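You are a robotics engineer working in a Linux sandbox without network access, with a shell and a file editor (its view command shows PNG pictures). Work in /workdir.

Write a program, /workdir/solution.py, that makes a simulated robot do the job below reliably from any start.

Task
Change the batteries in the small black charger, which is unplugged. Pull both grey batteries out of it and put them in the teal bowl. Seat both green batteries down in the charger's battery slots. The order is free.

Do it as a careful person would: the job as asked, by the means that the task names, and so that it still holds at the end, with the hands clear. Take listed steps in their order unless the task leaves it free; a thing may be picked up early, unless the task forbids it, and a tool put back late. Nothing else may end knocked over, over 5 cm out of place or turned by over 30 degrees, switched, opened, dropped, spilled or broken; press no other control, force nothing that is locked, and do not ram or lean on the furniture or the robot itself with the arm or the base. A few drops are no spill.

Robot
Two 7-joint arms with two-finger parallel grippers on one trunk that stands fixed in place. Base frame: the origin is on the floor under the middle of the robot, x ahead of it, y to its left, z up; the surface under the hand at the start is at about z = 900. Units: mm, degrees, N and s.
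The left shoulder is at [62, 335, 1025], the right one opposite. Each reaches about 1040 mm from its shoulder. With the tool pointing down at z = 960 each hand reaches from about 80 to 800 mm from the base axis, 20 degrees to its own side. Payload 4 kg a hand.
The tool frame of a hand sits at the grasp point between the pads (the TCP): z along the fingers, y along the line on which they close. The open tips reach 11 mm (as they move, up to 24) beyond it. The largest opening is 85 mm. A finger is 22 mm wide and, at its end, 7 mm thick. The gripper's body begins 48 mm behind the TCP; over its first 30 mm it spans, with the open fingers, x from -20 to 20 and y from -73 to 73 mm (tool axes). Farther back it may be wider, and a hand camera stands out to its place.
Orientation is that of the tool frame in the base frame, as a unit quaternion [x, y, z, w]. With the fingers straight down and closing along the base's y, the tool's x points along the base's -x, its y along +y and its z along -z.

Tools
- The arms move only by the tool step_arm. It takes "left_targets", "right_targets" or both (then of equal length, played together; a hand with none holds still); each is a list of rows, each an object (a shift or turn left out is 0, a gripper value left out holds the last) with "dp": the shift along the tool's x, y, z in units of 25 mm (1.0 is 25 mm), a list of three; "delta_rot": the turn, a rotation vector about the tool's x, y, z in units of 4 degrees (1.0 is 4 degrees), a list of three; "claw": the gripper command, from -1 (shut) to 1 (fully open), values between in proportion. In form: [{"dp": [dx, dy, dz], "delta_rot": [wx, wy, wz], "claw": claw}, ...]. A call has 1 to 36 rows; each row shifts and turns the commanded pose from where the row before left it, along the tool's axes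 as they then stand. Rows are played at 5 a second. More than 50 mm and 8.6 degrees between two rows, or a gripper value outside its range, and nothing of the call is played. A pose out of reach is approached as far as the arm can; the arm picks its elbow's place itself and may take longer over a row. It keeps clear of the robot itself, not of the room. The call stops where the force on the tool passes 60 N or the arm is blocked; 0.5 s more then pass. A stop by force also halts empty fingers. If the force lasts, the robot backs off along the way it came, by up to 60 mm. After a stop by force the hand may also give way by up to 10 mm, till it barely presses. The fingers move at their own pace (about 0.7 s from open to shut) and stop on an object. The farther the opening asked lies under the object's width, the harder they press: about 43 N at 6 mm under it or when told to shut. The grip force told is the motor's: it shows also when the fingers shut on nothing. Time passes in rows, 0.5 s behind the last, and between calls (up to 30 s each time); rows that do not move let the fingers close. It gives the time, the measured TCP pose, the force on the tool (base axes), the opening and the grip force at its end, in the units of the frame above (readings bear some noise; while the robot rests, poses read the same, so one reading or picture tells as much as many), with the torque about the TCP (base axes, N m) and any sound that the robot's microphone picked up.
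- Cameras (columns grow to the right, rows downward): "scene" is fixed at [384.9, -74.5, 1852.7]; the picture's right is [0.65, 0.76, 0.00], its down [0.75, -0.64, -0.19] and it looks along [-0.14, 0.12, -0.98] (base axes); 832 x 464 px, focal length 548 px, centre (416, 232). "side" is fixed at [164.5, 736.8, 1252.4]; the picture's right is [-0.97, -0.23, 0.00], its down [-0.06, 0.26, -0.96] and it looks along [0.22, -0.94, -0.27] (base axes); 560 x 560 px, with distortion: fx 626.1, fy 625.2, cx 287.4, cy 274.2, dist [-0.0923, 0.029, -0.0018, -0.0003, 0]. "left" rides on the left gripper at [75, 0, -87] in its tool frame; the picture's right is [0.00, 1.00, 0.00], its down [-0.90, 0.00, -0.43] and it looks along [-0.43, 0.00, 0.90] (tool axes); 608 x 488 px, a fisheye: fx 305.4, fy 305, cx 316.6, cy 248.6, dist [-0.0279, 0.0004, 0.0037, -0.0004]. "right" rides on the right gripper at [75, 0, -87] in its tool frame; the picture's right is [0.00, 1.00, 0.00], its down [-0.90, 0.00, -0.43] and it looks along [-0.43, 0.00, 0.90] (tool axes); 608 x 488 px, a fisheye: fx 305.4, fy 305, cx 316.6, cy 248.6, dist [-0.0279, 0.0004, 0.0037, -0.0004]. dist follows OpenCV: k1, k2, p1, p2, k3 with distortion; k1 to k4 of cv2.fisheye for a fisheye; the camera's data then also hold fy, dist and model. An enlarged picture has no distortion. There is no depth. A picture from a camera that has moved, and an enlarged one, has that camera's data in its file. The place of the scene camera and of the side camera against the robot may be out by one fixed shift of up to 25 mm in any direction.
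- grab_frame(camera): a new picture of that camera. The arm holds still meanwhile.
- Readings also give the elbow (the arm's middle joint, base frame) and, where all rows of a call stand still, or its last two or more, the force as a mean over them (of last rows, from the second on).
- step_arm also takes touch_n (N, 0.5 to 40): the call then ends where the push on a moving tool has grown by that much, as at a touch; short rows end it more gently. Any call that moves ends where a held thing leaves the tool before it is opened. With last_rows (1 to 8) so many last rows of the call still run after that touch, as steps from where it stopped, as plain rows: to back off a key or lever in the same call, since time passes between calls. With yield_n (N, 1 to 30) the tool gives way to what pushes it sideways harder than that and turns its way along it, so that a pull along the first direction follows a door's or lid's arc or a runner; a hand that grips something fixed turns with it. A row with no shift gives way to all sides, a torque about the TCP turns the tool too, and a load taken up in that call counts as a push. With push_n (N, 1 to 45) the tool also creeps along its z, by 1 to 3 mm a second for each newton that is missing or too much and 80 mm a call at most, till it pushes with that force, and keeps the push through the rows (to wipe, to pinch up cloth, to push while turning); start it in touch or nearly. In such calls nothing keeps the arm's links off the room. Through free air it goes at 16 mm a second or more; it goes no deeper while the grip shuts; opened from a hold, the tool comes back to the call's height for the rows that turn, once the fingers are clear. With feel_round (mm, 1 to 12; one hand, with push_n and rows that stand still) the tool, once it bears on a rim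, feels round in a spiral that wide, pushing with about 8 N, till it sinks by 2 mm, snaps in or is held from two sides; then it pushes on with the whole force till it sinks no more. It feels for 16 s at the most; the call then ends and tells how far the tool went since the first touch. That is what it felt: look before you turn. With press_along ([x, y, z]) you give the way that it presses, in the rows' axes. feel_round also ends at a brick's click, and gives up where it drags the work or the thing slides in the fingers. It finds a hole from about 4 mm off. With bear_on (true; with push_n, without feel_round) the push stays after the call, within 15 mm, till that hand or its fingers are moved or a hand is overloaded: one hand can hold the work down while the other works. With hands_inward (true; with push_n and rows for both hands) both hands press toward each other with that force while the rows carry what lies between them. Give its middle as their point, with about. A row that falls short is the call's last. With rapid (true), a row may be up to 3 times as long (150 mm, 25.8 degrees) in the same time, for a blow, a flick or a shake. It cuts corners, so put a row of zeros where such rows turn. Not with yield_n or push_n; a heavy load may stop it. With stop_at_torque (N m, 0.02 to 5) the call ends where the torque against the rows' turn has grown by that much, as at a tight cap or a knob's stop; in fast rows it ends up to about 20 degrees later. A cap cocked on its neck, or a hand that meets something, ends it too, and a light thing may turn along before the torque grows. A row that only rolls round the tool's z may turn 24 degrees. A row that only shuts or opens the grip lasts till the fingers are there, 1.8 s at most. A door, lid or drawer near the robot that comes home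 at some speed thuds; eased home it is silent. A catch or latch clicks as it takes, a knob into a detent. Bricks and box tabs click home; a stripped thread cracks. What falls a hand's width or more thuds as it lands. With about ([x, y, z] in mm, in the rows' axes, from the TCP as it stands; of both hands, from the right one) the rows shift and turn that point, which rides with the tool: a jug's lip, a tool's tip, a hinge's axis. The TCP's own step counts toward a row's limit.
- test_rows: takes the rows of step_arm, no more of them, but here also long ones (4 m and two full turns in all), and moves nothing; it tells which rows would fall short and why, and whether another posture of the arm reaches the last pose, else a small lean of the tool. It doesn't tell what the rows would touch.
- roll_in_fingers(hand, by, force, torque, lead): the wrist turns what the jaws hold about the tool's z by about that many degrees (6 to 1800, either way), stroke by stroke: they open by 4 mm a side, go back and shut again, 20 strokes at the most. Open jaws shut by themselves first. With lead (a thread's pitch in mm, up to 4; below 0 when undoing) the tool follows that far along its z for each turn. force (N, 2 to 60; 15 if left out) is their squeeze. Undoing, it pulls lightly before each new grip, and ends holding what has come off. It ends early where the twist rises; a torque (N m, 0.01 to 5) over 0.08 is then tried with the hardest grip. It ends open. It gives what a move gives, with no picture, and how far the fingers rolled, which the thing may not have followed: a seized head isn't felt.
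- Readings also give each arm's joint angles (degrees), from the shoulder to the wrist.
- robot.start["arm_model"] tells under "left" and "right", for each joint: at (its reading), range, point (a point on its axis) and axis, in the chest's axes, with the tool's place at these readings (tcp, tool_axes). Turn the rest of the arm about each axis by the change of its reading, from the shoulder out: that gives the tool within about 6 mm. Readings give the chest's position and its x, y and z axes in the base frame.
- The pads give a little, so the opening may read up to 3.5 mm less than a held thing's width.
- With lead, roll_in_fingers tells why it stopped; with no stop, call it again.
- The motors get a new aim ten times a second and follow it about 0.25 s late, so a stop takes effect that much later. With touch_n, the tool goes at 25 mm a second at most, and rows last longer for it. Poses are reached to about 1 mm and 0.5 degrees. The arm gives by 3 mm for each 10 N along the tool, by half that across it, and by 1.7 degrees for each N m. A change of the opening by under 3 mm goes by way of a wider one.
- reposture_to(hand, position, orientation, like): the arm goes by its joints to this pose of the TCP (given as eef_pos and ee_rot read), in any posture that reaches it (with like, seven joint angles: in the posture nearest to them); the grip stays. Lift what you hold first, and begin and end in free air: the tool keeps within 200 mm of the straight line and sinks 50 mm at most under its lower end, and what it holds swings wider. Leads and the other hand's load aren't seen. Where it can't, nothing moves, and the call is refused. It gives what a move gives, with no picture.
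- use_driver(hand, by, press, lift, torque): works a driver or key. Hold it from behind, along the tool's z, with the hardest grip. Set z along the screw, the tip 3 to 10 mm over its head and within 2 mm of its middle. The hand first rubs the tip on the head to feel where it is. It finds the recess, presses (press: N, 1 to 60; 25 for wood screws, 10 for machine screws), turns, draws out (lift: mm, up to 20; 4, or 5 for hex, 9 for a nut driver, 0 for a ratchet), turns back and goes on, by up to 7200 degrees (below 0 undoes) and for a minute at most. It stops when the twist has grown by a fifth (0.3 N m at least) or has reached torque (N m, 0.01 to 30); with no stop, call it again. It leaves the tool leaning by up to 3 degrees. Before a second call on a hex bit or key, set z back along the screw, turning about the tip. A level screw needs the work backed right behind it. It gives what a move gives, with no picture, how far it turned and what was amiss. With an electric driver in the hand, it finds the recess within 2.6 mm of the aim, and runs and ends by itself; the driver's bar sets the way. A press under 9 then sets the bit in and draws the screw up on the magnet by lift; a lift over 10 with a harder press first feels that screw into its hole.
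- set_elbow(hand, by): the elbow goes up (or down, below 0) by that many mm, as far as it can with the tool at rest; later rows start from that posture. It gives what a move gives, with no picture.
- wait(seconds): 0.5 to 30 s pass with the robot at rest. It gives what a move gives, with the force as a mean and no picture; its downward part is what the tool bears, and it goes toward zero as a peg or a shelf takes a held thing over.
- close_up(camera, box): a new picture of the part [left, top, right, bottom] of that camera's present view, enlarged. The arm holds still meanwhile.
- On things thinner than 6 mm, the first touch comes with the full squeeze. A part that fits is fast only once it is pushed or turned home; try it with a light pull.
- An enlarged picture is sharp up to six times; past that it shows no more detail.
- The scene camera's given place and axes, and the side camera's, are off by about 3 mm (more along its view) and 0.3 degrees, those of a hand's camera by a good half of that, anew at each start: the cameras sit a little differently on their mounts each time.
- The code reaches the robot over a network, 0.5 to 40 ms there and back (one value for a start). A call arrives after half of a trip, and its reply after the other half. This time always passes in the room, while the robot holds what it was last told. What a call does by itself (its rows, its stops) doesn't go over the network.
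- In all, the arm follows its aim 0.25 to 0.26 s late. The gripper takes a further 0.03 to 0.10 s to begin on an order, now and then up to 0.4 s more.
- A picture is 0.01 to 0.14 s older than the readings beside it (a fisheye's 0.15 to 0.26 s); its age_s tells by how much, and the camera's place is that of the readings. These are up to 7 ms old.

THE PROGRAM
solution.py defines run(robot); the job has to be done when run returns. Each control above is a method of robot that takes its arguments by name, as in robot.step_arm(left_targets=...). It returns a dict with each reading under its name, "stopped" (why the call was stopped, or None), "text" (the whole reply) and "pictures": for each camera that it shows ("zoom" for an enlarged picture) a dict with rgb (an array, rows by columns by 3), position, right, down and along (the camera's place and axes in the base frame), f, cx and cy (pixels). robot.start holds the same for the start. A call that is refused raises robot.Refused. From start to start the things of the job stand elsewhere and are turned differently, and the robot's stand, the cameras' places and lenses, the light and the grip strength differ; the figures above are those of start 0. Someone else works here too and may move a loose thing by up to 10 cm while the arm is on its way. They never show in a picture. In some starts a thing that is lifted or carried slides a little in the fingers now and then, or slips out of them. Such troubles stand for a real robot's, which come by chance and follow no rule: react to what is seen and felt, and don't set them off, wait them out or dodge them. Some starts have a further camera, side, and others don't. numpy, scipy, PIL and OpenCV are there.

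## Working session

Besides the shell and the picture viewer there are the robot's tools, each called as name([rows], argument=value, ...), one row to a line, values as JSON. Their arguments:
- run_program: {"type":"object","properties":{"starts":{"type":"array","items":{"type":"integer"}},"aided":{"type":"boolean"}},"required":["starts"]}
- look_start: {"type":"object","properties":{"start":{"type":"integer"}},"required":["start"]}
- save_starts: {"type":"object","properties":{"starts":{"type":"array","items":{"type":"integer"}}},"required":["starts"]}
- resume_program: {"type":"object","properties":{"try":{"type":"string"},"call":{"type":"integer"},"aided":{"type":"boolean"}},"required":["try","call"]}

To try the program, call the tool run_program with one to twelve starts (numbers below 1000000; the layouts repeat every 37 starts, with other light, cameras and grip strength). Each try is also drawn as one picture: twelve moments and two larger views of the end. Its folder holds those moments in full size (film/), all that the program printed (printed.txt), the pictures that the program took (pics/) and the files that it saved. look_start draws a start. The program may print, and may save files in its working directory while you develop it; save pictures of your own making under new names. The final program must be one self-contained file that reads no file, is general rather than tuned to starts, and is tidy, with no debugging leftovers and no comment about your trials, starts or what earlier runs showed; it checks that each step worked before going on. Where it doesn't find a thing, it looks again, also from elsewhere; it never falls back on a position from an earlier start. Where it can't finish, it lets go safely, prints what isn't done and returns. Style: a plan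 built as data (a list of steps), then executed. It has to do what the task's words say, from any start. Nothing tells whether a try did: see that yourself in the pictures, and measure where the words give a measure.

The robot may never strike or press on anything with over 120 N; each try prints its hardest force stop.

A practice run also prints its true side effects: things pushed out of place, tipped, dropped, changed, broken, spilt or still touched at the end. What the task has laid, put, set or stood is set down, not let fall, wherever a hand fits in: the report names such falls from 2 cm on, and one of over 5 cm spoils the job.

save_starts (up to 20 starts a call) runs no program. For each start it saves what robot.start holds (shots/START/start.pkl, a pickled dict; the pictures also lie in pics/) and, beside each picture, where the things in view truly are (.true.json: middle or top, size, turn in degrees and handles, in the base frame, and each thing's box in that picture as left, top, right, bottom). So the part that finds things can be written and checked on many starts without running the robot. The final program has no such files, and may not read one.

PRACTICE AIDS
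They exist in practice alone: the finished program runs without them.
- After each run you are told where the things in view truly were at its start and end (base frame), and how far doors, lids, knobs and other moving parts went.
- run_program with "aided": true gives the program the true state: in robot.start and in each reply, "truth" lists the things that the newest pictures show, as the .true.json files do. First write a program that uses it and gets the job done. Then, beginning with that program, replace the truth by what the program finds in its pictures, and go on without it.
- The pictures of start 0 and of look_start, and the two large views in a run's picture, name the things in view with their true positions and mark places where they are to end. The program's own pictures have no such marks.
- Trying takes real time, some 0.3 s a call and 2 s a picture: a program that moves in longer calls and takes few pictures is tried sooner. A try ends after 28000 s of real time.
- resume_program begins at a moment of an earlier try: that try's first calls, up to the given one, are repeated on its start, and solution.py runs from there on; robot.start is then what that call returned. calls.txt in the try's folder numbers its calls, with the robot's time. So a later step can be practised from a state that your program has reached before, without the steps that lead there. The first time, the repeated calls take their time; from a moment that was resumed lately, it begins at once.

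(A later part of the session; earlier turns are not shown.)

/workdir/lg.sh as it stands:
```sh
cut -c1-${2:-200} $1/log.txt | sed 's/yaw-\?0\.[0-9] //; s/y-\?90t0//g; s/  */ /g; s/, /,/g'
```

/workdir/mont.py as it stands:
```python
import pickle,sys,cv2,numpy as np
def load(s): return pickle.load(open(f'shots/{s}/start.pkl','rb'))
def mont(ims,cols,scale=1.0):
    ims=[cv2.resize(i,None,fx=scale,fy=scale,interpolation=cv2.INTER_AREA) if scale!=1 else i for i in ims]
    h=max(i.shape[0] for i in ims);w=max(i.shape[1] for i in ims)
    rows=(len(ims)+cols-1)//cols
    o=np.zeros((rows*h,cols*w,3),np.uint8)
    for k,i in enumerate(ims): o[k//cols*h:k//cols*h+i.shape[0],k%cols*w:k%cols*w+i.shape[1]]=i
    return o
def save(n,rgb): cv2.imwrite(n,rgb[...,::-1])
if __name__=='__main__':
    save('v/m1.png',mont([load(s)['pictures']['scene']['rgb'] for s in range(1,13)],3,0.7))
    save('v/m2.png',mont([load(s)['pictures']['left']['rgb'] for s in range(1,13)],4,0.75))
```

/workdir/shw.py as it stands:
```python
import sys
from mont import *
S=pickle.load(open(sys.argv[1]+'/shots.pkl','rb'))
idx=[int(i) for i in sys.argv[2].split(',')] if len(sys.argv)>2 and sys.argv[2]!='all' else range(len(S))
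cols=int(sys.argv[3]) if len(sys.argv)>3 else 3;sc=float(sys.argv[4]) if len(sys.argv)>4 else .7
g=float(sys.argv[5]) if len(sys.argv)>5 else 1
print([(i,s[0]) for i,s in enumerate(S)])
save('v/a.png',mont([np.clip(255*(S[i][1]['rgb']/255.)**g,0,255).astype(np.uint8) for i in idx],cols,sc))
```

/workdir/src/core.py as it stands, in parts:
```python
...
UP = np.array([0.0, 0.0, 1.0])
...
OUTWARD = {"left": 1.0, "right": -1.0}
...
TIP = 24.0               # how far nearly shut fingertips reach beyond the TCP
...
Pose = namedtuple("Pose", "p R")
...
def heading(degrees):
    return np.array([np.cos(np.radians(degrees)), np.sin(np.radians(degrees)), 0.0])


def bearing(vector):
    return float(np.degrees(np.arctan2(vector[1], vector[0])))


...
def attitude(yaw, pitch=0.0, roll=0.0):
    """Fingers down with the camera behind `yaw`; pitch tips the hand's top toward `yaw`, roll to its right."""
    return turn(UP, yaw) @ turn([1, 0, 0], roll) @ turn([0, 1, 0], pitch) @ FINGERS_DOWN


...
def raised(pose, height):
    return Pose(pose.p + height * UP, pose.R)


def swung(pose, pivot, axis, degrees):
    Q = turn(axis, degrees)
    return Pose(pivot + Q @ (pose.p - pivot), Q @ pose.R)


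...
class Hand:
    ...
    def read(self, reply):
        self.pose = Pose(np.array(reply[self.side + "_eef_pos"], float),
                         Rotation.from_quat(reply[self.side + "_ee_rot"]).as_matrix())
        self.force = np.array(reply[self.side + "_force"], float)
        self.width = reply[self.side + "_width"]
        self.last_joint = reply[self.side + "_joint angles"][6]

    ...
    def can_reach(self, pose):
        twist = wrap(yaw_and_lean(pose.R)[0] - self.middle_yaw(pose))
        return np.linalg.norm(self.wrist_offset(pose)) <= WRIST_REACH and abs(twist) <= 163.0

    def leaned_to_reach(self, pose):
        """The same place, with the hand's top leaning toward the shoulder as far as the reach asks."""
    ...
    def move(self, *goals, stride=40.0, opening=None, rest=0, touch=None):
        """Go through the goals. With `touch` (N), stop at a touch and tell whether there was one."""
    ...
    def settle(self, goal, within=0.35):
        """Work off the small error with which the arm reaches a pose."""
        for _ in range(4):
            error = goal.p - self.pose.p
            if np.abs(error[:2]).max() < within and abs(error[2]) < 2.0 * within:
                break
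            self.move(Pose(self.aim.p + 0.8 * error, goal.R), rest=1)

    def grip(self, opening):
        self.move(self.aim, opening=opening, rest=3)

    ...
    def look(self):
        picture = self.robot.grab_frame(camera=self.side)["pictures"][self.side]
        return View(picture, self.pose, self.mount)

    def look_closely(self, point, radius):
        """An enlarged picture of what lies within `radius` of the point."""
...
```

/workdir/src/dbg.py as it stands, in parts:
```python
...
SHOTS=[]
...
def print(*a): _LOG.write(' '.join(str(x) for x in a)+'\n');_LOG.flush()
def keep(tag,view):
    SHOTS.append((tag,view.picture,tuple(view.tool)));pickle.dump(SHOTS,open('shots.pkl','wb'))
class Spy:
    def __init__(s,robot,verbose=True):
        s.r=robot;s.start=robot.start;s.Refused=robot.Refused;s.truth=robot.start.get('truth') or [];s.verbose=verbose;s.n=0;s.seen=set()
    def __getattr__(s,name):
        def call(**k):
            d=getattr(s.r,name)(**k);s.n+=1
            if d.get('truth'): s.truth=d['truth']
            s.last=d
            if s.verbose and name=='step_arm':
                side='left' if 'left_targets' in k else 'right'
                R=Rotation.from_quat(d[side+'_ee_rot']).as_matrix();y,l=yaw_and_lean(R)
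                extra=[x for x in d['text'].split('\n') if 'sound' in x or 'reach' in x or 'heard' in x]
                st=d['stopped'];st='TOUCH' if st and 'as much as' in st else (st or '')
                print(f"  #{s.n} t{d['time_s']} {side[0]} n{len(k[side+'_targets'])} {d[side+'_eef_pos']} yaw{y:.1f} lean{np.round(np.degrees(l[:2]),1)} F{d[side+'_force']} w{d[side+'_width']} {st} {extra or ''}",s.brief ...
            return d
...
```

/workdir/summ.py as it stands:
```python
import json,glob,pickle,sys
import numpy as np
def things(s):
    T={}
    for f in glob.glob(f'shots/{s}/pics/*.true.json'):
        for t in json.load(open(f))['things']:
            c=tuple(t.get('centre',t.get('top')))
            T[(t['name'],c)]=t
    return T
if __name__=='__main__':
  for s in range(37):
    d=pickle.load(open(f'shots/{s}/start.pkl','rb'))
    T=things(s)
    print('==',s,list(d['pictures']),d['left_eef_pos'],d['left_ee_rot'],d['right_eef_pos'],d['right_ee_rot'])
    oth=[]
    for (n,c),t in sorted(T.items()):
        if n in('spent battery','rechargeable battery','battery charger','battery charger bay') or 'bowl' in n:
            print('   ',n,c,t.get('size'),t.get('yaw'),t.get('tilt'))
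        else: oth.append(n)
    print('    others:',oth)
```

```bash
cd /workdir && sh lg.sh runs/014_start0 220; python shw.py runs/014_start0 all 4 0.65 0.8
```

```text
 #1 t100.0 l n3 [585.0,27.6,1021.3] lean[ 0. -0.] F[-1.0,1.5,-0.7] w14.1 | Sl0.0 Sr0.0 bw(340,-133,921)y-40t0 ch(581,29,916) gr(342,225,907) gr(584,28,1002)y-90t1 sp(339,-123,911)y90t15 sp(341,-
grip [ 1. 0.4 19.3]
 #3 t101.4 l n4 [584.2,40.3,970.8] lean[ -0.3 -15.1] F[-0.6,0.7,0.4] w14.1 | gr(588,40,952)y-90t15
 #4 t102.3 l n2 [585.8,40.5,969.3] lean[ -0.3 -15.1] F[0.3,-0.5,-0.2] w14.1 | gr(590,40,950)y-90t15
 #5 t104.9 l n11 [586.0,40.7,955.9] lean[ -0.3 -15.1] F[0.2,0.7,1.0] w14.1 TOUCH | gr(590,41,937)y-90t15
 foot [[900.0,914.0],[924.0,950.0]]
 #6 t106.0 l n3 [585.7,40.8,957.0] lean[ -0.3 -15.1] F[-0.2,-0.7,-0.4] w14.1 | gr(590,41,938)y-90t15
 foot [[900.0,914.0],[924.0,951.0]]
 #7 t107.6 l n5 [582.6,40.4,957.5] lean[ -0.3 -15.1] F[0.7,-0.3,-1.1] w14.1 | gr(587,40,938)y-90t15
 foot [[900.0,914.0],[925.0,952.0]]
 #8 t109.1 l n5 [585.2,41.0,954.5] lean[ -0. -10.1] F[0.4,-0.3,2.4] w14.1 | ch(581,30,916) gr(587,41,935)y-90t10
 foot [[900.0,914.0],[924.0,947.0]]
 #9 t110.6 l n4 [585.2,40.8,953.6] lean[ -0. -10.1] F[0.0,0.5,-0.7] w17.4 | gr(587,41,935)y-90t11
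 foot [[900.0,914.0],[924.0,947.0]]
 #10 t112.2 l n5 [584.9,41.2,971.5] lean[ -0. -10.2] F[-0.4,-1.0,-0.1] w17.4 
 foot [[900.0,914.0],[924.0,947.0]]
 #12 t113.5 l n4 [593.5,42.0,972.9] lean[ 0.1 -0.2] F[0.6,0.1,0.3] w7.1 
 #13 t114.7 l n3 [593.7,41.7,969.9] lean[ 0.1 -0.3] F[-0.6,-0.7,0.3] w7.1 
 #14 t115.8 l n3 [593.4,41.5,967.3] lean[ 0.1 -0.3] F[-1.1,0.3,1.4] w7.1 | gr(587,42,935)y-89t11
 #15 t116.9 l n3 [593.5,41.6,966.2] lean[ 0.3 -0.3] F[0.2,-0.3,4.9] w7.3 | Sl0.7 gr(587,42,935)y-89t9
 #16 t118.1 l n3 [594.0,41.5,964.7] lean[ 0.3 -0.3] F[-0.2,-0.5,4.1] w7.3 | Sl1.8 gr(587,42,934)y-89t8
 #17 t119.2 l n3 [593.9,41.5,959.9] lean[ 0.3 -0.1] F[0.1,0.1,2.2] w6.9 | Sl1.4 gr(587,42,931)y-90t2
 #18 t120.3 l n3 [594.0,41.3,959.6] lean[ 0.3 -0.2] F[-1.2,1.4,6.7] w7.1 | Sl1.5 gr(587,41,931)y-90t2
 #19 t121.5 l n3 [594.5,40.6,961.1] lean[-0. -0.7] F[-0.3,-1.4,13.2] w0.0 | Sl1.4 gr(587,41,931)y-90t3
 foot [[900.0,914.0],[924.0,938.0]]
 #20 t122.5 l n4 [595.1,42.1,984.0] lean[ 0.2 -0.3] F[0.5,-0.1,0.6] w6.0 stopped in row 3 (left hand): the held thing left the tool; the commanded pose is now the measured one | ch(580,31,916) gr(586,
[(0, 'released')]
```

```bash
cd /workdir && python - <<'EOF'
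from summ import *
import pickle
L={}
for s in range(37):
    T=things(s)
    g=lambda n:[np.array(c) for (m,c) in sorted(T) if m==n]
    ch=g('battery charger');ir=g('iron');can=g('empty drink can');bay=g('battery charger bay')
    c=ch[0] if ch else (ir[0]-[60,270,0] if ir else can[0]+[180,300,0])
    bw=g('teal baby bowl');gr=g('rechargeable battery')
    L[s]=(c[:2],bw,gr)
    print(s,c[:2].astype(int),'bowl',[tuple(map(int,(b-c)[:2])) for b in bw],'greens',[tuple(map(int,(b-c)[:2])) for b in gr])
pickle.dump(L,open('layouts.pkl','wb'))
EOF
```

```text
0 [580  30] bowl [(-240, -163)] greens [(-238, 195), (-124, 189)]
1 [630 -20] bowl [(-244, -21)] greens [(-231, 161), (-73, 324)]
2 [580  30] bowl [(-3, -319)] greens [(-148, -10), (-91, 130)]
3 [580  80] bowl [(66, -285)] greens [(-83, 74), (-43, 193)]
4 [530  30] bowl [(50, -147)] greens [(-92, 173), (-13, 101)]
5 [530  30] bowl [(-143, -107)] greens [(-199, 54), (-165, 150)]
6 [630  30] bowl [(-7, -256)] greens [(-181, 267), (-31, -103)]
7 [530  30] bowl [(-183, -99)] greens [(-206, 292), (28, 106)]
8 [630  30] bowl [(-214, -119)] greens [(-161, 103), (-104, 264)]
9 [530  30] bowl [(-237, -76)] greens [(-256, 203), (-110, -66)]
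10 [580  30] bowl [(-64, -350)] greens [(-284, -42), (-134, 90)]
11 [530  30] bowl [(-41, -121)] greens [(-126, 188), (-91, 281)]
12 [630  80] bowl [(-218, -168)] greens [(-261, 199), (-146, -18)]
13 [580  30] bowl [(-7, -235)] greens [(-171, 354), (-14, -86)]
14 [580 -20] bowl [(-192, -97)] greens [(-218, 70), (-75, -61)]
15 [530  30] bowl [(-41, -238)] greens [(-227, -160), (-224, 200)]
16 [580  30] bowl [(-120, -129)] greens [(-276, -16), (-153, 303)]
17 [530  30] bowl [(-134, -136)] greens [(-284, 312), (-58, 84)]
18 [630  30] bowl [(-60, -304)] greens [(-187, -162), (-89, 131)]
19 [580  30] bowl [(-14, -157)] greens [(-248, 241), (-103, 152)]
20 [630  30] bowl [(-225, 45)] greens [(-262, 147), (-90, 193)]
21 [580  30] bowl [(122, -136)] greens [(-204, 246), (-140, 195)]
22 [580 -20] bowl [(-150, -57)] greens [(-271, -120), (-244, 294)]
23 [580  30] bowl [(40, -315)] greens [(-193, 4), (-138, 318)]
24 [580  80] bowl [(-133, -139)] greens [(-273, 103), (-250, -51)]
25 [580  30] bowl [(-27, -221)] greens [(-219, -4), (-133, 285)]
26 [580  30] bowl [(-167, -155)] greens [(-238, 218), (-134, 55)]
27 [530  80] bowl [(-208, -101)] greens [(-280, 183), (-65, -66)]
28 [530 -20] bowl [(2, -259)] greens [(-129, -114), (-104, 267)]
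29 [580 -20] bowl [(-229, -132)] greens [(-262, 157), (50, 74)]
30 [530  80] bowl [(-179, -161)] greens [(-170, 298), (-125, -7)]
31 [580  80] bowl [(-215, -112)] greens [(-144, 213), (-82, 131)]
32 [530  30] bowl [(-202, -112)] greens [(-267, 195), (-89, 149)]
33 [630  80] bowl [(-220, -74)] greens [(-170, 147), (-147, 356)]
34 [630 -20] bowl [(87, -267)] greens [(-229, -196), (-192, 338)]
35 [580  30] bowl [(-79, -170)] greens [(-218, 336), (-95, 124)]
36 [580  30] bowl [(43, -155)] greens [(-222, 304), (-178, -43)]
```

```bash
cd /workdir && python shw.py runs/008_start7 0,1,2,3,8,9 3 0.85 1
```

```text
[(0, 'survey_left'), (1, 'survey_left'), (2, 'survey_left'), (3, 'survey_left'), (4, 'marks_left'), (5, 'marks_left'), (6, 'marks_left'), (7, 'marks_left'), (8, 'survey_right'), (9, 'survey_right'), (10, 'survey_right'), (11, 'survey_right'), (12, 'marks_right'), (13, 'marks_right'), (14, 'marks_right'), (15, 'marks_right')]
```

View /workdir/v/a.png

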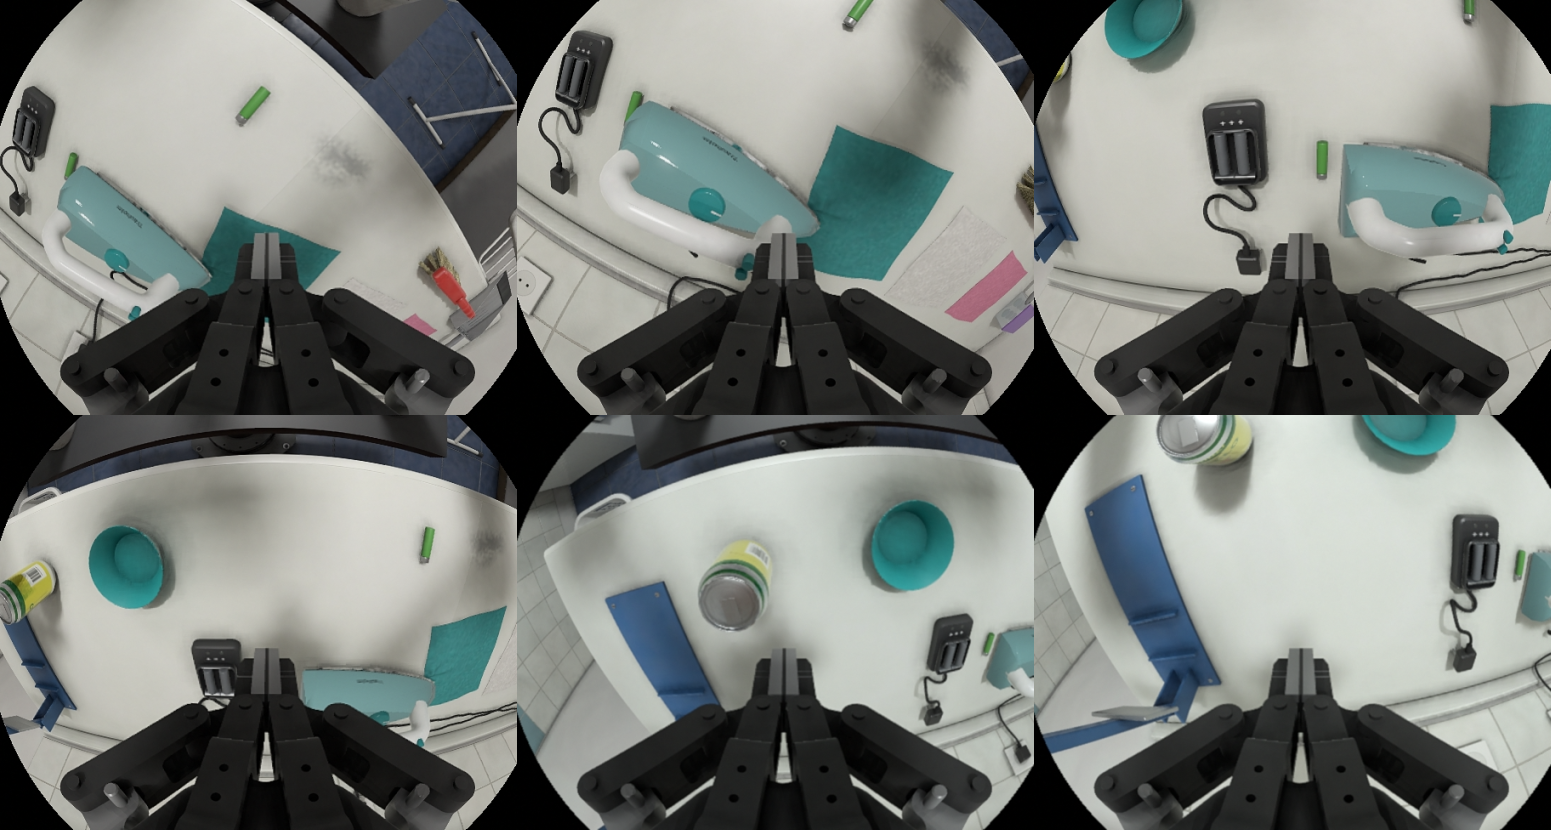

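```bash
cd /workdir && python - <<'EOF'
s=open('src/dbg.py').read()
s=s.replace("""def keep(tag,view):
    SHOTS.append((tag,view.picture,tuple(view.tool)));pickle.dump(SHOTS,open('shots.pkl','wb'))""","""SPY=[]
def keep(tag,view):
    with open('shots.pkl','ab') as f: pickle.dump((tag,view.picture,tuple(view.tool),SPY[0].truth),f)
    print('  shot',len(SHOTS),tag);SHOTS.append(tag)
    return view""")
s=s.replace("s.r=robot;s.start","SPY.append(s);s.r=robot;s.start")
s=s.replace("st='TOUCH' if st and 'as much as' in st else (st or '')","st='TOUCH' if st and 'as much as' in st else (st or '')[:70]")
open('src/dbg.py','w').write(s)
s=open('mont.py').read()
s=s.replace("def mont(","""def shots(run):
    out=[]
    with open(run+'/shots.pkl','rb') as f:
        while True:
            try: x=pickle.load(f)
            except EOFError: return out
            out+=x if isinstance(x,list) else [x]
def mont(""")
open('mont.py','w').write(s)
s=open('shw.py').read().replace("pickle.load(open(sys.argv[1]+'/shots.pkl','rb'))","shots(sys.argv[1])")
open('shw.py','w').write(s)
EOF
cat > body.py <<'EOF'
def holding(centre,R,grip): return Pose(centre-R@grip,R)
def run(robot):
    robot=Spy(robot)
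    H={s:Hand(robot,s) for s in('left','right')};L,A=H['left'],H['right']
    park=lambda h:h.move(Pose(np.array([270,290*OUTWARD[h.side],1130.]),attitude(35*OUTWARD[h.side])))
    def bay():
        c=robot.T('battery charger')[0];u=heading(c['yaw']+90);p=np.array(c['centre'],float)+7*u;p[2]=931
        return p,u,np.cross(UP,u)
    def at(h,p,R,**k): h.move(h.leaned_to_reach(Pose(p,R)),**k)
    park(A)
    for side,spots in(('left',[(340,360,40),(500,330,30),(520,110,0),(340,110,0)]),('right',[(340,-220,-10),(500,-210,-10),(520,-40,0),(340,-40,0)])):
        h=H[side]
        for x,y,yaw in spots:
            h.move(Pose(np.array([x,y,1130.]),attitude(yaw,-8)),opening=0,rest=2);keep('survey_'+side,h.look())
        at(h,bay()[0]+[-20,0,170],attitude(0))
        for yaw,dz,back in((0,110,45),(0,60,35),(90,70,45),(180,70,30)):
            m=bay()[0]+[-39,0,-10];R=attitude(yaw*OUTWARD[side])
            at(h,m+[0,0,dz+5]-R@[back,0,0],R,opening=16,rest=2);keep('marks_'+side,h.look_closely(m+[25,0,0],65))
        h.move(raised(h.aim,70));park(h)
    def nearest(name,p): return min(robot.T(name),key=lambda t:np.linalg.norm(np.array(t['centre'])-p))
    def held(h,name,tag):
        t=nearest(name,h.pose.p);print('  inhand',tag,(h.pose.R.T@(t['centre']-h.pose.p)).round(1),t['foot_top_z'],t['tilt'],h.width)
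        return h.pose.R.T@(t['centre']-h.pose.p)
    def grey(k,s):
        h=A;B,u,v=bay()
        at(h,B+12*s*v+[0,0,90],attitude(bearing(u),-8),opening=16,rest=2);keep('bay_right',h.look_closely(B-15*u,60))
        B,u,v=bay();c=B+12*s*v+UP
        for pitch in(0,-5,-10,-15,-20):
            R=attitude(bearing(u),pitch,7 if k==0 else 5);P=holding(c,R,np.array([0,0,TIP-4.]))
            if h.can_reach(swung(P,c,-s*u,18)): break
        h.move(raised(P,16),rest=2);h.settle(raised(P,16),.6);keep('bay_right',h.look_closely(B-15*u,55))
        h.move(raised(h.aim,-21),stride=2,touch=4,rest=1);h.grip(0);h.move(raised(h.aim,-3),rest=1)
        h.move(swung(h.aim,B+28*s*v-4*UP,-s*u,18),stride=2,rest=1)
        h.move(raised(h.aim,35),stride=8,rest=2);held(h,'spent battery','pulled')
        bowl=np.array(robot.T('teal baby bowl')[0]['centre']);spot=bowl+[0,12*s,0];spot[2]=1000
        R=attitude(0,pitch)
        at(h,spot,R,rest=2);held(h,'spent battery','carried');keep('bowl_right',h.look_closely(bowl,90))
        bowl=np.array(robot.T('teal baby bowl')[0]['centre']);spot=bowl+[0,12*s,0];spot[2]=1000
        at(h,spot,R);at(h,spot-52*UP,R);held(h,'spent battery','lowered')
        h.move(raised(h.aim,-24),stride=2,touch=3);h.grip(20);h.move(raised(h.aim,80),rest=2);keep('bowl_right',h.look_closely(bowl,90))
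    def green(s):
        h=L;B,u,v=bay()
        loose=lambda:[t for t in robot.T('rechargeable battery') if np.linalg.norm(np.array(t['centre'])-B)>40]
        t=loose()[0];g=np.array(t['centre']);yaw=t['yaw']+90
        at(h,g+[0,0,130],attitude(yaw),opening=28,rest=2);keep('green_left',h.look_closely(g,70))
        for dz in(70,22):
            t=nearest('rechargeable battery',g);g=np.array(t['centre']);yaw=t['yaw']+90
            P=holding(g+4*heading(yaw),attitude(yaw),np.array([0,0,TIP-4.]))
            h.move(raised(P,dz),rest=2);keep('green_left',h.look_closely(g,50))
        h.settle(raised(P,22),.6);h.move(raised(h.aim,-22),stride=5,rest=2);h.grip(0)
        h.move(raised(h.aim,75),rest=2);held(h,'rechargeable battery','lifted');keep('held_left',h.look_closely(h.pose.p+h.pose.R@[5,0,20],45))
        at(h,B+12*s*v+[-10,0,70],attitude(bearing(u),-15),rest=2);grip=held(h,'rechargeable battery','carried');keep('heldbay_left',h.look_closely(h.pose.p+h.pose.R@[20,0,35],60))
        B,u,v=bay();seat=B+12*s*v
        P=holding(seat,attitude(bearing(u),0,5 if s<0 else 0),grip);piv=seat-25*u-7*UP;ax=np.cross(u,UP)
        T=swung(P,piv,ax,15);T=Pose(T.p+4*u,T.R)
        h.move(raised(T,14),rest=2);h.settle(raised(T,14),0.6);held(h,'rechargeable battery','over');keep('heldbay_left',h.look_closely(h.pose.p+h.pose.R@[15,0,28],55))
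        h.move(raised(h.aim,-18),stride=2,touch=3,rest=1)
        h.move(raised(h.pose,0.7),Pose(h.pose.p+0.7*UP-4.5*u,h.aim.R),stride=2,rest=1)
        h.move(raised(swung(h.aim,piv,ax,-5),-1.5),stride=2,rest=1)
        h.grip(17);h.move(raised(h.aim,22),stride=6,rest=2);keep('released_left',h.look_closely(B-15*u,55))
        B,u,v=bay();seat=B+12*s*v
        Q=Pose(seat+6*u+(7+TIP+11)*UP,attitude(bearing(u),-5))
        h.move(Q,opening=0,rest=2);h.settle(Q,0.6)
        h.move(raised(h.aim,-20),stride=2,rest=2)
        h.move(raised(h.aim,45),opening=None);h.grip(40);keep('pressed_left',h.look_closely(B-15*u,60))
        h.move(raised(h.aim,40))
    for f,a,h in((grey,(0,-1),A),(grey,(1,1),A),(park,(A,),A),(green,(1,),L),(green,(-1,),L),(park,(L,),L)):
        print('STEP',f.__name__)
        try: f(*a)
        except Setback as e:
            print('SETBACK',e);robot.wait(seconds=3);h.move(raised(h.pose,90),opening=20,rest=2);keep('lost_'+h.side,h.look())
EOF
cat src/core.py src/dbg.py body.py > solution.py
```

```text
(no output)
```

run_program(starts=[45,49,51,53,59,61], aided=true)

```text
start 45: the program crashed; ended at 61 s after 40 calls; force stops 0; side effects: none; picture: runs/015_start45/film.png
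truly, at the start (base frame, mm): spent battery middle [637.0, 18.0, 932.0], turned 90.0 degrees; teal baby bowl middle [416.0, -89.0, 921.0], turned -42.0 degrees; spent battery middle [637.0, 42.0, 932.0], turned 90.0 degrees; rechargeable battery middle [526.0, 294.0, 907.0], turned 90.0 degrees; battery charger bay top [637.0, 30.0, 921.0], turned -90.0 degrees; rechargeable battery middle [469.0, 133.0, 907.0], turned 90.0 degrees; can crusher lever middle [638.0, -450.0, 1153.0], turned to 50.0 degrees (shut -8.0, open 50.0); iron heat dial middle [690.0, 285.0, 979.0], turned to 0.0 degrees (shut 0.0, open 270.0); empty drink can middle [450.0, -270.0, 957.0], turned 90.0 degrees; iron middle [690.0, 300.0, 976.0], turned -90.0 degrees; battery charger middle [630.0, 30.0, 916.0], turned -90.0 degrees; battery charger left contact spring middle [665.0, 43.0, 928.0], slid to 0.9 (shut 0.0, open 4.0); battery charger right contact spring middle [665.0, 17.0, 928.0], slid to 0.9 (shut 0.0, open 4.0); nappy unit top drawer middle [542.0, 254.0, 758.0], slid to 0.0 (shut 0.0, open 400.0); face flannel middle [654.0, 499.0, 901.0]; battery charger cord middle [724.0, 14.0, 922.0]
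truly, at the end (base frame, mm): spent battery middle [637.0, 18.0, 932.0], turned 90.0 degrees; teal baby bowl middle [416.0, -89.0, 921.0], turned -42.0 degrees; spent battery middle [637.0, 42.0, 932.0], turned 90.0 degrees; rechargeable battery middle [526.0, 294.0, 907.0], turned 90.0 degrees; battery charger bay top [637.0, 30.0, 921.0], turned -90.0 degrees; rechargeable battery middle [469.0, 133.0, 907.0], turned 90.0 degrees; empty drink can middle [450.0, -270.0, 957.0], turned 90.0 degrees; can crusher lever middle [638.0, -450.0, 1153.0], turned to 50.0 degrees (shut -8.0, open 50.0); iron heat dial middle [690.0, 285.0, 979.0], turned to 0.0 degrees (shut 0.0, open 270.0)
truly, parts that move: can crusher lever turns from -8 (shut) to 50 (open) degrees: 50 at the start, 50 to 50 on the way, 50 at the end; iron heat dial turns from 0 (shut) to 270 (open) degrees: 0 at the start, 0 to 0 on the way, 0 at the end; battery charger left contact spring slides from 0 (shut) to 4 (open) mm: 0.9 at the start, 0.9 to 0.9 on the way, 0.9 at the end; battery charger right contact spring slides from 0 (shut) to 4 (open) mm: 0.9 at the start, 0.9 to 0.9 on the way, 0.9 at the end; nappy unit top drawer slides from 0 (shut) to 400 (open) mm: 0 at the start, 0 to 0 on the way, 0 at the end; dog unit drawer slides from 0 (shut) to 400 (open) mm: 0 at the start, 0 to 0 on the way, 0 at the end
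Traceback (most recent call last):
  File "solution.py", line 382, in run
    try: f(*a)
         ~^^^^
  File "solution.py", line 338, in grey
    h=A;B,u,v=bay()
              ~~~^^
  File "solution.py", line 320, in bay
    c=robot.T('battery charger')[0];u=heading(c['yaw']+90);p=np.array(c['centre'],float)+7*u;p[2]=931
      ~~~~~~~~~~~~~~~~~~~~~~~~~~^^^
IndexError: list index out of range

start 49: the program crashed; ended at 54 s after 39 calls; force stops 0; side effects: none; picture: runs/015_start49/film.png
truly, at the start (base frame, mm): spent battery middle [637.0, 68.0, 932.0], turned 90.0 degrees; teal baby bowl middle [412.0, -88.0, 921.0], turned 89.0 degrees; spent battery middle [637.0, 92.0, 932.0], turned 90.0 degrees; rechargeable battery middle [369.0, 279.0, 907.0], turned 90.0 degrees; battery charger bay top [637.0, 80.0, 921.0], turned -90.0 degrees; rechargeable battery middle [484.0, 62.0, 907.0], turned 90.0 degrees; empty drink can middle [450.0, -220.0, 957.0], turned 90.0 degrees; iron heat dial middle [690.0, 335.0, 979.0], turned to 0.0 degrees (shut 0.0, open 270.0); battery charger middle [630.0, 80.0, 916.0], turned -90.0 degrees; battery charger left contact spring middle [665.0, 93.0, 928.0], slid to 0.9 (shut 0.0, open 4.0); battery charger right contact spring middle [665.0, 67.0, 928.0], slid to 0.9 (shut 0.0, open 4.0); iron middle [690.0, 350.0, 976.0], turned -90.0 degrees; can crusher lever middle [638.0, -400.0, 1153.0], turned to 50.0 degrees (shut -8.0, open 50.0); battery charger cord middle [724.0, 64.0, 922.0]; nappy unit top drawer middle [542.0, 304.0, 758.0], slid to 0.0 (shut 0.0, open 400.0)
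truly, at the end (base frame, mm): spent battery middle [637.0, 68.0, 932.0], turned 90.0 degrees; teal baby bowl middle [412.0, -88.0, 921.0], turned 89.0 degrees; spent battery middle [637.0, 92.0, 932.0], turned 90.0 degrees; rechargeable battery middle [369.0, 279.0, 907.0], turned 90.0 degrees; battery charger bay top [637.0, 80.0, 921.0], turned -90.0 degrees; rechargeable battery middle [484.0, 62.0, 907.0], turned 90.0 degrees; empty drink can middle [450.0, -220.0, 957.0], turned 90.0 degrees; can crusher lever middle [638.0, -400.0, 1153.0], turned to 50.0 degrees (shut -8.0, open 50.0); iron heat dial middle [690.0, 335.0, 979.0], turned to 0.0 degrees (shut 0.0, open 270.0)
truly, parts that move: iron heat dial turns from 0 (shut) to 270 (open) degrees: 0 at the start, 0 to 0 on the way, 0 at the end; battery charger left contact spring slides from 0 (shut) to 4 (open) mm: 0.9 at the start, 0.9 to 0.9 on the way, 0.9 at the end; battery charger right contact spring slides from 0 (shut) to 4 (open) mm: 0.9 at the start, 0.9 to 0.9 on the way, 0.9 at the end; can crusher lever turns from -8 (shut) to 50 (open) degrees: 50 at the start, 50 to 50 on the way, 50 at the end; nappy unit top drawer slides from 0 (shut) to 400 (open) mm: 0 at the start, 0 to 0 on the way, 0 at the end; dog unit drawer slides from 0 (shut) to 400 (open) mm: 0 at the start, 0 to 0 on the way, 0 at the end
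Traceback (most recent call last):
  File "solution.py", line 382, in run
    try: f(*a)
         ~^^^^
  File "solution.py", line 338, in grey
    h=A;B,u,v=bay()
              ~~~^^
  File "solution.py", line 320, in bay
    c=robot.T('battery charger')[0];u=heading(c['yaw']+90);p=np.array(c['centre'],float)+7*u;p[2]=931
      ~~~~~~~~~~~~~~~~~~~~~~~~~~^^^
IndexError: list index out of range

start 51: the program crashed; ended at 54 s after 39 calls; force stops 0; side effects: none; picture: runs/015_start51/film.png
truly, at the start (base frame, mm): spent battery middle [587.0, -32.0, 932.0], turned 90.0 degrees; teal baby bowl middle [388.0, -117.0, 921.0], turned -73.0 degrees; spent battery middle [587.0, -8.0, 932.0], turned 90.0 degrees; rechargeable battery middle [362.0, 50.0, 907.0], turned 90.0 degrees; battery charger bay top [587.0, -20.0, 921.0], turned -90.0 degrees; rechargeable battery middle [505.0, -81.0, 907.0], turned 90.0 degrees; empty drink can middle [400.0, -320.0, 957.0], turned 90.0 degrees; can crusher lever middle [588.0, -500.0, 1153.0], turned to 50.0 degrees (shut -8.0, open 50.0); battery charger middle [580.0, -20.0, 916.0], turned -90.0 degrees; battery charger right contact spring middle [615.0, -33.0, 928.0], slid to 0.9 (shut 0.0, open 4.0); iron heat dial middle [640.0, 235.0, 979.0], turned to 0.0 degrees (shut 0.0, open 270.0); battery charger left contact spring middle [615.0, -7.0, 928.0], slid to 0.9 (shut 0.0, open 4.0); iron middle [640.0, 250.0, 976.0], turned -90.0 degrees; dog unit drawer middle [491.0, -371.0, 756.0], slid to 0.0 (shut 0.0, open 400.0); battery charger cord middle [674.0, -35.0, 922.0]
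truly, at the end (base frame, mm): spent battery middle [587.0, -32.0, 932.0], turned 90.0 degrees; teal baby bowl middle [388.0, -117.0, 921.0], turned -73.0 degrees; spent battery middle [587.0, -8.0, 932.0], turned 90.0 degrees; rechargeable battery middle [362.0, 50.0, 907.0], turned 90.0 degrees; battery charger bay top [587.0, -20.0, 921.0], turned -90.0 degrees; rechargeable battery middle [505.0, -81.0, 907.0], turned 90.0 degrees; empty drink can middle [400.0, -320.0, 957.0], turned 90.0 degrees; can crusher lever middle [588.0, -500.0, 1153.0], turned to 50.0 degrees (shut -8.0, open 50.0); iron heat dial middle [640.0, 235.0, 979.0], turned to 0.0 degrees (shut 0.0, open 270.0); iron middle [640.0, 250.0, 976.0], turned -90.0 degrees; face flannel middle [603.0, 449.0, 901.0]; nappy unit top drawer middle [492.0, 204.0, 758.0], slid to 0.0 (shut 0.0, open 400.0); dog unit drawer middle [491.0, -371.0, 756.0], slid to 0.0 (shut 0.0, open 400.0)
truly, parts that move: can crusher lever turns from -8 (shut) to 50 (open) degrees: 50 at the start, 50 to 50 on the way, 50 at the end; battery charger right contact spring slides from 0 (shut) to 4 (open) mm: 0.9 at the start, 0.9 to 0.9 on the way, 0.9 at the end; iron heat dial turns from 0 (shut) to 270 (open) degrees: 0 at the start, 0 to 0 on the way, 0 at the end; battery charger left contact spring slides from 0 (shut) to 4 (open) mm: 0.9 at the start, 0.9 to 0.9 on the way, 0.9 at the end; dog unit drawer slides from 0 (shut) to 400 (open) mm: 0 at the start, 0 to 0 on the way, 0 at the end; nappy unit top drawer slides from 0 (shut) to 400 (open) mm: 0 at the start, 0 to 0 on the way, 0 at the end
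Traceback (most recent call last):
  File "solution.py", line 382, in run
    try: f(*a)
         ~^^^^
  File "solution.py", line 338, in grey
    h=A;B,u,v=bay()
              ~~~^^
  File "solution.py", line 320, in bay
    c=robot.T('battery charger')[0];u=heading(c['yaw']+90);p=np.array(c['centre'],float)+7*u;p[2]=931
      ~~~~~~~~~~~~~~~~~~~~~~~~~~^^^
IndexError: list index out of range

start 53: the program crashed; ended at 53 s after 39 calls; force stops 0; side effects: none; picture: runs/015_start53/film.png
truly, at the start (base frame, mm): spent battery middle [587.0, 18.0, 932.0], turned 90.0 degrees; teal baby bowl middle [460.0, -99.0, 921.0], turned 58.0 degrees; spent battery middle [587.0, 42.0, 932.0], turned 90.0 degrees; rechargeable battery middle [427.0, 333.0, 907.0], turned 90.0 degrees; battery charger bay top [587.0, 30.0, 921.0], turned -90.0 degrees; rechargeable battery middle [304.0, 14.0, 907.0], turned 90.0 degrees; empty drink can middle [400.0, -270.0, 957.0], turned 90.0 degrees; iron heat dial middle [640.0, 285.0, 979.0], turned to 0.0 degrees (shut 0.0, open 270.0); iron middle [640.0, 300.0, 976.0], turned -90.0 degrees; battery charger middle [580.0, 30.0, 916.0], turned -90.0 degrees; battery charger left contact spring middle [615.0, 43.0, 928.0], slid to 0.9 (shut 0.0, open 4.0); battery charger right contact spring middle [615.0, 17.0, 928.0], slid to 0.9 (shut 0.0, open 4.0); nappy unit top drawer middle [492.0, 254.0, 758.0], slid to 0.0 (shut 0.0, open 400.0); battery charger cord middle [674.0, 14.0, 922.0]; face flannel middle [604.0, 499.0, 901.0]; can crusher lever middle [588.0, -450.0, 1153.0], turned to 50.0 degrees (shut -8.0, open 50.0)
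truly, at the end (base frame, mm): spent battery middle [587.0, 18.0, 932.0], turned 90.0 degrees; teal baby bowl middle [460.0, -99.0, 921.0], turned 58.0 degrees; spent battery middle [587.0, 42.0, 932.0], turned 90.0 degrees; rechargeable battery middle [427.0, 333.0, 907.0], turned 90.0 degrees; battery charger bay top [587.0, 30.0, 921.0], turned -90.0 degrees; rechargeable battery middle [304.0, 14.0, 907.0], turned 90.0 degrees; empty drink can middle [400.0, -270.0, 957.0], turned 90.0 degrees; can crusher lever middle [588.0, -450.0, 1153.0], turned to 50.0 degrees (shut -8.0, open 50.0); iron heat dial middle [640.0, 285.0, 979.0], turned to 0.0 degrees (shut 0.0, open 270.0); iron middle [640.0, 300.0, 976.0], turned -90.0 degrees; dog unit drawer middle [491.0, -321.0, 756.0], slid to 0.0 (shut 0.0, open 400.0); nappy unit top drawer middle [492.0, 254.0, 758.0], slid to 0.0 (shut 0.0, open 400.0)
truly, parts that move: iron heat dial turns from 0 (shut) to 270 (open) degrees: 0 at the start, 0 to 0 on the way, 0 at the end; battery charger left contact spring slides from 0 (shut) to 4 (open) mm: 0.9 at the start, 0.9 to 0.9 on the way, 0.9 at the end; battery charger right contact spring slides from 0 (shut) to 4 (open) mm: 0.9 at the start, 0.9 to 0.9 on the way, 0.9 at the end; nappy unit top drawer slides from 0 (shut) to 400 (open) mm: 0 at the start, 0 to 0 on the way, 0 at the end; can crusher lever turns from -8 (shut) to 50 (open) degrees: 50 at the start, 50 to 50 on the way, 50 at the end; dog unit drawer slides from 0 (shut) to 400 (open) mm: 0 at the start, 0 to 0 on the way, 0 at the end
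Traceback (most recent call last):
  File "solution.py", line 382, in run
    try: f(*a)
         ~^^^^
  File "solution.py", line 338, in grey
    h=A;B,u,v=bay()
              ~~~^^
  File "solution.py", line 320, in bay
    c=robot.T('battery charger')[0];u=heading(c['yaw']+90);p=np.array(c['centre'],float)+7*u;p[2]=931
      ~~~~~~~~~~~~~~~~~~~~~~~~~~^^^
IndexError: list index out of range

start 59: the program crashed; ended at 53 s after 39 calls; force stops 0; side effects: none; picture: runs/015_start59/film.png
truly, at the start (base frame, mm): spent battery middle [587.0, -32.0, 932.0], turned 90.0 degrees; teal baby bowl middle [430.0, -77.0, 921.0], turned 139.0 degrees; spent battery middle [587.0, -8.0, 932.0], turned 90.0 degrees; rechargeable battery middle [336.0, 274.0, 907.0], turned 90.0 degrees; battery charger bay top [587.0, -20.0, 921.0], turned -90.0 degrees; rechargeable battery middle [309.0, -140.0, 907.0], turned 90.0 degrees; empty drink can middle [400.0, -320.0, 957.0], turned 90.0 degrees; iron heat dial middle [640.0, 235.0, 979.0], turned to 0.0 degrees (shut 0.0, open 270.0); battery charger middle [580.0, -20.0, 916.0], turned -90.0 degrees; battery charger right contact spring middle [615.0, -33.0, 928.0], slid to 0.9 (shut 0.0, open 4.0); battery charger left contact spring middle [615.0, -7.0, 928.0], slid to 0.9 (shut 0.0, open 4.0); iron middle [640.0, 250.0, 976.0], turned -90.0 degrees; battery charger cord middle [674.0, -36.0, 922.0]; can crusher lever middle [588.0, -500.0, 1153.0], turned to 50.0 degrees (shut -8.0, open 50.0)
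truly, at the end (base frame, mm): spent battery middle [587.0, -32.0, 932.0], turned 90.0 degrees; teal baby bowl middle [430.0, -77.0, 921.0], turned 139.0 degrees; spent battery middle [587.0, -8.0, 932.0], turned 90.0 degrees; rechargeable battery middle [336.0, 274.0, 907.0], turned 90.0 degrees; battery charger bay top [587.0, -20.0, 921.0], turned -90.0 degrees; rechargeable battery middle [309.0, -140.0, 907.0], turned 90.0 degrees; empty drink can middle [400.0, -320.0, 957.0], turned 90.0 degrees; can crusher lever middle [588.0, -500.0, 1153.0], turned to 50.0 degrees (shut -8.0, open 50.0); iron heat dial middle [640.0, 235.0, 979.0], turned to 0.0 degrees (shut 0.0, open 270.0); iron middle [640.0, 250.0, 976.0], turned -90.0 degrees; face flannel middle [604.0, 449.0, 901.0]; nappy unit top drawer middle [492.0, 204.0, 758.0], slid to 0.0 (shut 0.0, open 400.0); dog unit drawer middle [491.0, -371.0, 756.0], slid to 0.0 (shut 0.0, open 400.0)
truly, parts that move: iron heat dial turns from 0 (shut) to 270 (open) degrees: 0 at the start, 0 to 0 on the way, 0 at the end; battery charger right contact spring slides from 0 (shut) to 4 (open) mm: 0.9 at the start, 0.9 to 0.9 on the way, 0.9 at the end; battery charger left contact spring slides from 0 (shut) to 4 (open) mm: 0.9 at the start, 0.9 to 0.9 on the way, 0.9 at the end; can crusher lever turns from -8 (shut) to 50 (open) degrees: 50 at the start, 50 to 50 on the way, 50 at the end; dog unit drawer slides from 0 (shut) to 400 (open) mm: 0 at the start, 0 to 0 on the way, 0 at the end; nappy unit top drawer slides from 0 (shut) to 400 (open) mm: 0 at the start, 0 to 0 on the way, 0 at the end
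Traceback (most recent call last):
  File "solution.py", line 382, in run
    try: f(*a)
         ~^^^^
  File "solution.py", line 338, in grey
    h=A;B,u,v=bay()
              ~~~^^
  File "solution.py", line 320, in bay
    c=robot.T('battery charger')[0];u=heading(c['yaw']+90);p=np.array(c['centre'],float)+7*u;p[2]=931
      ~~~~~~~~~~~~~~~~~~~~~~~~~~^^^
IndexError: list index out of range

start 61: the program ran to its end; ended at 185 s after 134 calls; force stops 0; side effects: none; picture: runs/015_start61/film.png
truly, at the start (base frame, mm): spent battery middle [587.0, 68.0, 932.0], turned 90.0 degrees; teal baby bowl middle [447.0, -59.0, 921.0], turned 139.0 degrees; spent battery middle [586.0, 92.0, 932.0], turned 90.0 degrees; rechargeable battery middle [307.0, 183.0, 907.0], turned 90.0 degrees; battery charger bay top [587.0, 80.0, 921.0], turned -90.0 degrees; rechargeable battery middle [330.0, 29.0, 907.0], turned 90.0 degrees; empty drink can middle [400.0, -220.0, 957.0], turned 90.0 degrees; iron heat dial middle [640.0, 335.0, 979.0], turned to 0.0 degrees (shut 0.0, open 270.0); battery charger middle [580.0, 80.0, 916.0], turned -90.0 degrees; battery charger left contact spring middle [615.0, 93.0, 928.0], slid to 0.9 (shut 0.0, open 4.0); can crusher lever middle [588.0, -400.0, 1153.0], turned to 50.0 degrees (shut -8.0, open 50.0); iron middle [640.0, 350.0, 976.0], turned -90.0 degrees; battery charger right contact spring middle [615.0, 67.0, 928.0], slid to 0.9 (shut 0.0, open 4.0); battery charger cord middle [674.0, 65.0, 922.0]; nappy unit top drawer middle [492.0, 304.0, 758.0], slid to 0.0 (shut 0.0, open 400.0)
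truly, at the end (base frame, mm): spent battery middle [447.0, -78.0, 911.0], turned 91.0 degrees; teal baby bowl middle [448.0, -58.0, 921.0], turned 139.0 degrees; spent battery middle [453.0, -47.0, 911.0], turned 90.0 degrees; rechargeable battery middle [583.0, 97.0, 931.0], turned -93.0 degrees; battery charger bay top [583.0, 88.0, 921.0], turned -93.0 degrees; rechargeable battery middle [582.0, 76.0, 931.0], turned -93.0 degrees; empty drink can middle [400.0, -220.0, 957.0], turned 90.0 degrees; can crusher lever middle [588.0, -400.0, 1153.0], turned to 50.0 degrees (shut -8.0, open 50.0); iron heat dial middle [640.0, 335.0, 979.0], turned to 0.0 degrees (shut 0.0, open 270.0); iron middle [640.0, 350.0, 976.0], turned -90.0 degrees; battery charger middle [576.0, 88.0, 916.0], turned -93.0 degrees; nappy unit top drawer middle [492.0, 304.0, 758.0], slid to 0.0 (shut 0.0, open 400.0); dog unit drawer middle [491.0, -271.0, 756.0], slid to 0.0 (shut 0.0, open 400.0); battery charger left contact spring middle [611.0, 99.0, 928.0], slid to 1.4 (shut 0.0, open 4.0)
truly, parts that move: iron heat dial turns from 0 (shut) to 270 (open) degrees: 0 at the start, 0 to 0 on the way, 0 at the end; battery charger left contact spring slides from 0 (shut) to 4 (open) mm: 0.9 at the start, -0 to 1.5 on the way, 1.4 at the end; can crusher lever turns from -8 (shut) to 50 (open) degrees: 50 at the start, 50 to 50 on the way, 50 at the end; battery charger right contact spring slides from 0 (shut) to 4 (open) mm: 0.9 at the start, -0 to 1.5 on the way, 1.4 at the end; nappy unit top drawer slides from 0 (shut) to 400 (open) mm: 0 at the start, 0 to 0 on the way, 0 at the end; dog unit drawer slides from 0 (shut) to 400 (open) mm: 0 at the start, 0 to 0 on the way, 0 at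 the end; nappy unit second drawer slides from 0 (shut) to 400 (open) mm: 0 at the start, 0 to 0 on the way, 0 at the end
```

```bash
cd /workdir; for r in runs/015_*; do echo == $r; grep -E "inhand|SETBACK" $r/log.txt | cut -c1-110 | tr -s ' ' | sed 's/ inhand//' | tr '\n' ';'; echo; done
```

```text
== runs/015_start45

== runs/015_start49

== runs/015_start51

== runs/015_start53

== runs/015_start59

== runs/015_start61
 pulled [ 0.9 -0.2 20.7] [961.0, 978.0] 18 13.5; carried [ 1.3 0.2 20.7] [971.0, 987.0] 7 13.5; lowered [ 1.1 -0. 20.6] [920.0, 936.0] 7 13.5; pulled [-0.7 0.2 20.2] [959.0, 977.0] 18 14.2; carried [-0.5 0.4 20.1] [972.0, 988.0] 5 14.2; lowered [-0.4 0.1 20. ] [921.0, 937.0] 5 14.2; lifted [ 5. 0.4 20.5] [974.0, 988.0] 1 14.1; carried [ 4.5 -0.4 21.1] [966.0, 993.0] 15 14.1; over [ 5.3 -0.3 21. ] [937.0, 964.0] 15 14.1; lifted [ 3.4 0.5 21.4] [975.0, 989.0] 1 13.8; carried [ 3.2 -0.1 22.1] [966.0, 993.0] 15 13.8; over [ 4.4 -0.1 21.9] [938.0, 965.0] 16 13.8;
```

```bash
cd /workdir && sh lg.sh runs/015_start61 190 | sed -n '/STEP grey/,$p' | grep -E "ch\(|STEP|TOUCH|F\[[^]]*,[3-9]\.[0-9]\]|F\[[^]]*,[0-9][0-9]\.[0-9]\]"; python shw.py runs/015_start61 16,17,18,19,21,22,23,24,26,27,28,29,30,31,36,37,38,39 6 0.43 1
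```

```text
STEP grey
 #45 t60.5 r n12 [587.4,65.9,952.3] lean[ 6.9 -0.1] F[0.3,0.3,0.6] w16.0 TOUCH | Sl1.0 ch(581,81,916) sp(587,69,932) sp(587,93,932)
 #46 t62.0 r n4 [587.3,65.9,952.3] lean[6.9 0. ] F[-0.3,0.3,0.0] w13.5 | Sr1.0 ch(581,80,916) sp(587,68,932)
 #47 t62.9 r n2 [587.3,65.9,952.1] lean[ 6.9 -0.1] F[-0.4,-1.8,3.2] w13.5 | sp(587,69,932)
 #48 t65.4 r n10 [587.3,59.0,956.1] lean[25.1 -0.4] F[-1.3,0.6,4.1] w13.5 | Sr0.7 ch(581,81,916) sp(587,68,937)y90t18
 #49 t67.4 r n7 [587.9,57.5,987.9] lean[24.8 0.1] F[0.2,-0.4,-0.7] w13.5 | Sr0.0 ch(580,80,916) sp(587,66,969)y90t18 sp(587,92,932)
 #54 t73.7 r n13 [447.3,-70.8,931.3] lean[0.1 0.1] F[0.4,-0.5,-0.2] w13.5 TOUCH | sp(447,-71,911)y90t7
STEP grey
 #63 t84.4 r n12 [580.8,90.9,951.2] lean[ 4.9 -14.6] F[-0.5,0.1,-0.8] w15.4 TOUCH | ch(580,81,916) sp(587,93,932)
 #64 t85.9 r n4 [580.8,90.8,951.1] lean[ 4.9 -14.6] F[-1.2,-1.2,0.7] w14.2 | ch(580,80,916)
 #65 t86.8 r n2 [580.8,90.9,951.1] lean[ 5. -14.7] F[-0.9,-1.0,3.4] w14.2 | ch(580,81,916)
 #66 t89.4 r n10 [580.7,99.1,954.8] yaw1.9 lean[-12.4 -14.9] F[0.5,-1.2,2.5] w14.2 | ch(581,82,916) sp(587,95,936)y90t18
 #67 t91.3 r n7 [581.1,98.1,986.9] yaw1.9 lean[-12.7 -15.1] F[-0.1,-1.0,-0.1] w14.2 | Sl0.0 ch(580,81,916) sp(587,94,968)y90t18
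 #72 t97.8 r n13 [447.2,-47.2,930.3] lean[ 0.1 -15.3] F[0.3,0.3,0.0] w14.2 TOUCH | bw(448,-58,921)y139t0 sp(453,-47,911)y90t5
STEP <lambda>
STEP green
 #93 t127.7 l n11 [588.3,94.2,958.2] lean[ 0.4 -15.2] F[-0.5,0.2,1.9] w14.1 TOUCH | gr(589,94,937)y-89t15
 #95 t130.6 l n4 [586.3,94.2,956.3] lean[ 0.3 -10.4] F[-1.0,0.6,2.9] w14.1 | ch(579,81,916) gr(585,94,935)y-89t11
 #96 t132.3 l n4 [586.3,94.0,954.6] lean[ 0.3 -10.4] F[-0.1,-0.5,0.1] w16.7 | ch(579,88,916)y-92t0 gr(585,95,935)y-89t20
 #100 t138.3 l n13 [593.6,99.1,961.9] yaw-2.1 lean[-0.4 -5.5] F[-0.7,1.0,12.8] w0.0 | Sl1.5 gr(585,95,931)y-92t15
STEP green
 #122 t168.3 l n11 [582.8,74.2,958.6] yaw-1.3 lean[ 4.4 -15.3] F[0.7,-0.1,0.3] w13.8 TOUCH | gr(585,76,937)y-91t16
 #123 t169.8 l n5 [578.7,73.1,959.6] yaw-1.3 lean[ 4.3 -15.5] F[0.0,0.8,0.7] w13.8 | Sl1.4 ch(576,88,916)y-93t0 gr(581,75,938)y-91t16 gr(583,95,931)y-93t15
 #129 t178.6 l n13 [589.0,75.6,961.7] yaw-2.8 lean[-0.6 -5.1] F[-2.4,1.5,11.7] w0.0 | Sr1.5 gr(582,76,931)y-93t16
STEP <lambda>
[(0, 'survey_left'), (1, 'survey_left'), (2, 'survey_left'), (3, 'survey_left'), (4, 'marks_left'), (5, 'marks_left'), (6, 'marks_left'), (7, 'marks_left'), (8, 'survey_right'), (9, 'survey_right'), (10, 'survey_right'), (11, 'survey_right'), (12, 'marks_right'), (13, 'marks_right'), (14, 'marks_right'), (15, 'marks_right'), (16, 'bay_right'), (17, 'bay_right'), (18, 'bowl_right'), (19, 'bowl_right'), (20, 'bay_right'), (21, 'bay_right'), (22, 'bowl_right'), (23, 'bowl_right'), (24, 'green_left'), (25, 'green_left'), (26, 'green_left'), (27, 'held_left'), (28, 'heldbay_left'), (29, 'heldbay_left'), (30, 'released_left'), (31, 'pressed_left'), (32, 'green_left'), (33, 'green_left'), (34, 'green_left'), (35, 'held_left'), (36, 'heldbay_left'), (37, 'heldbay_left'), (38, 'released_left'),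 (39, 'pressed_left')]
```

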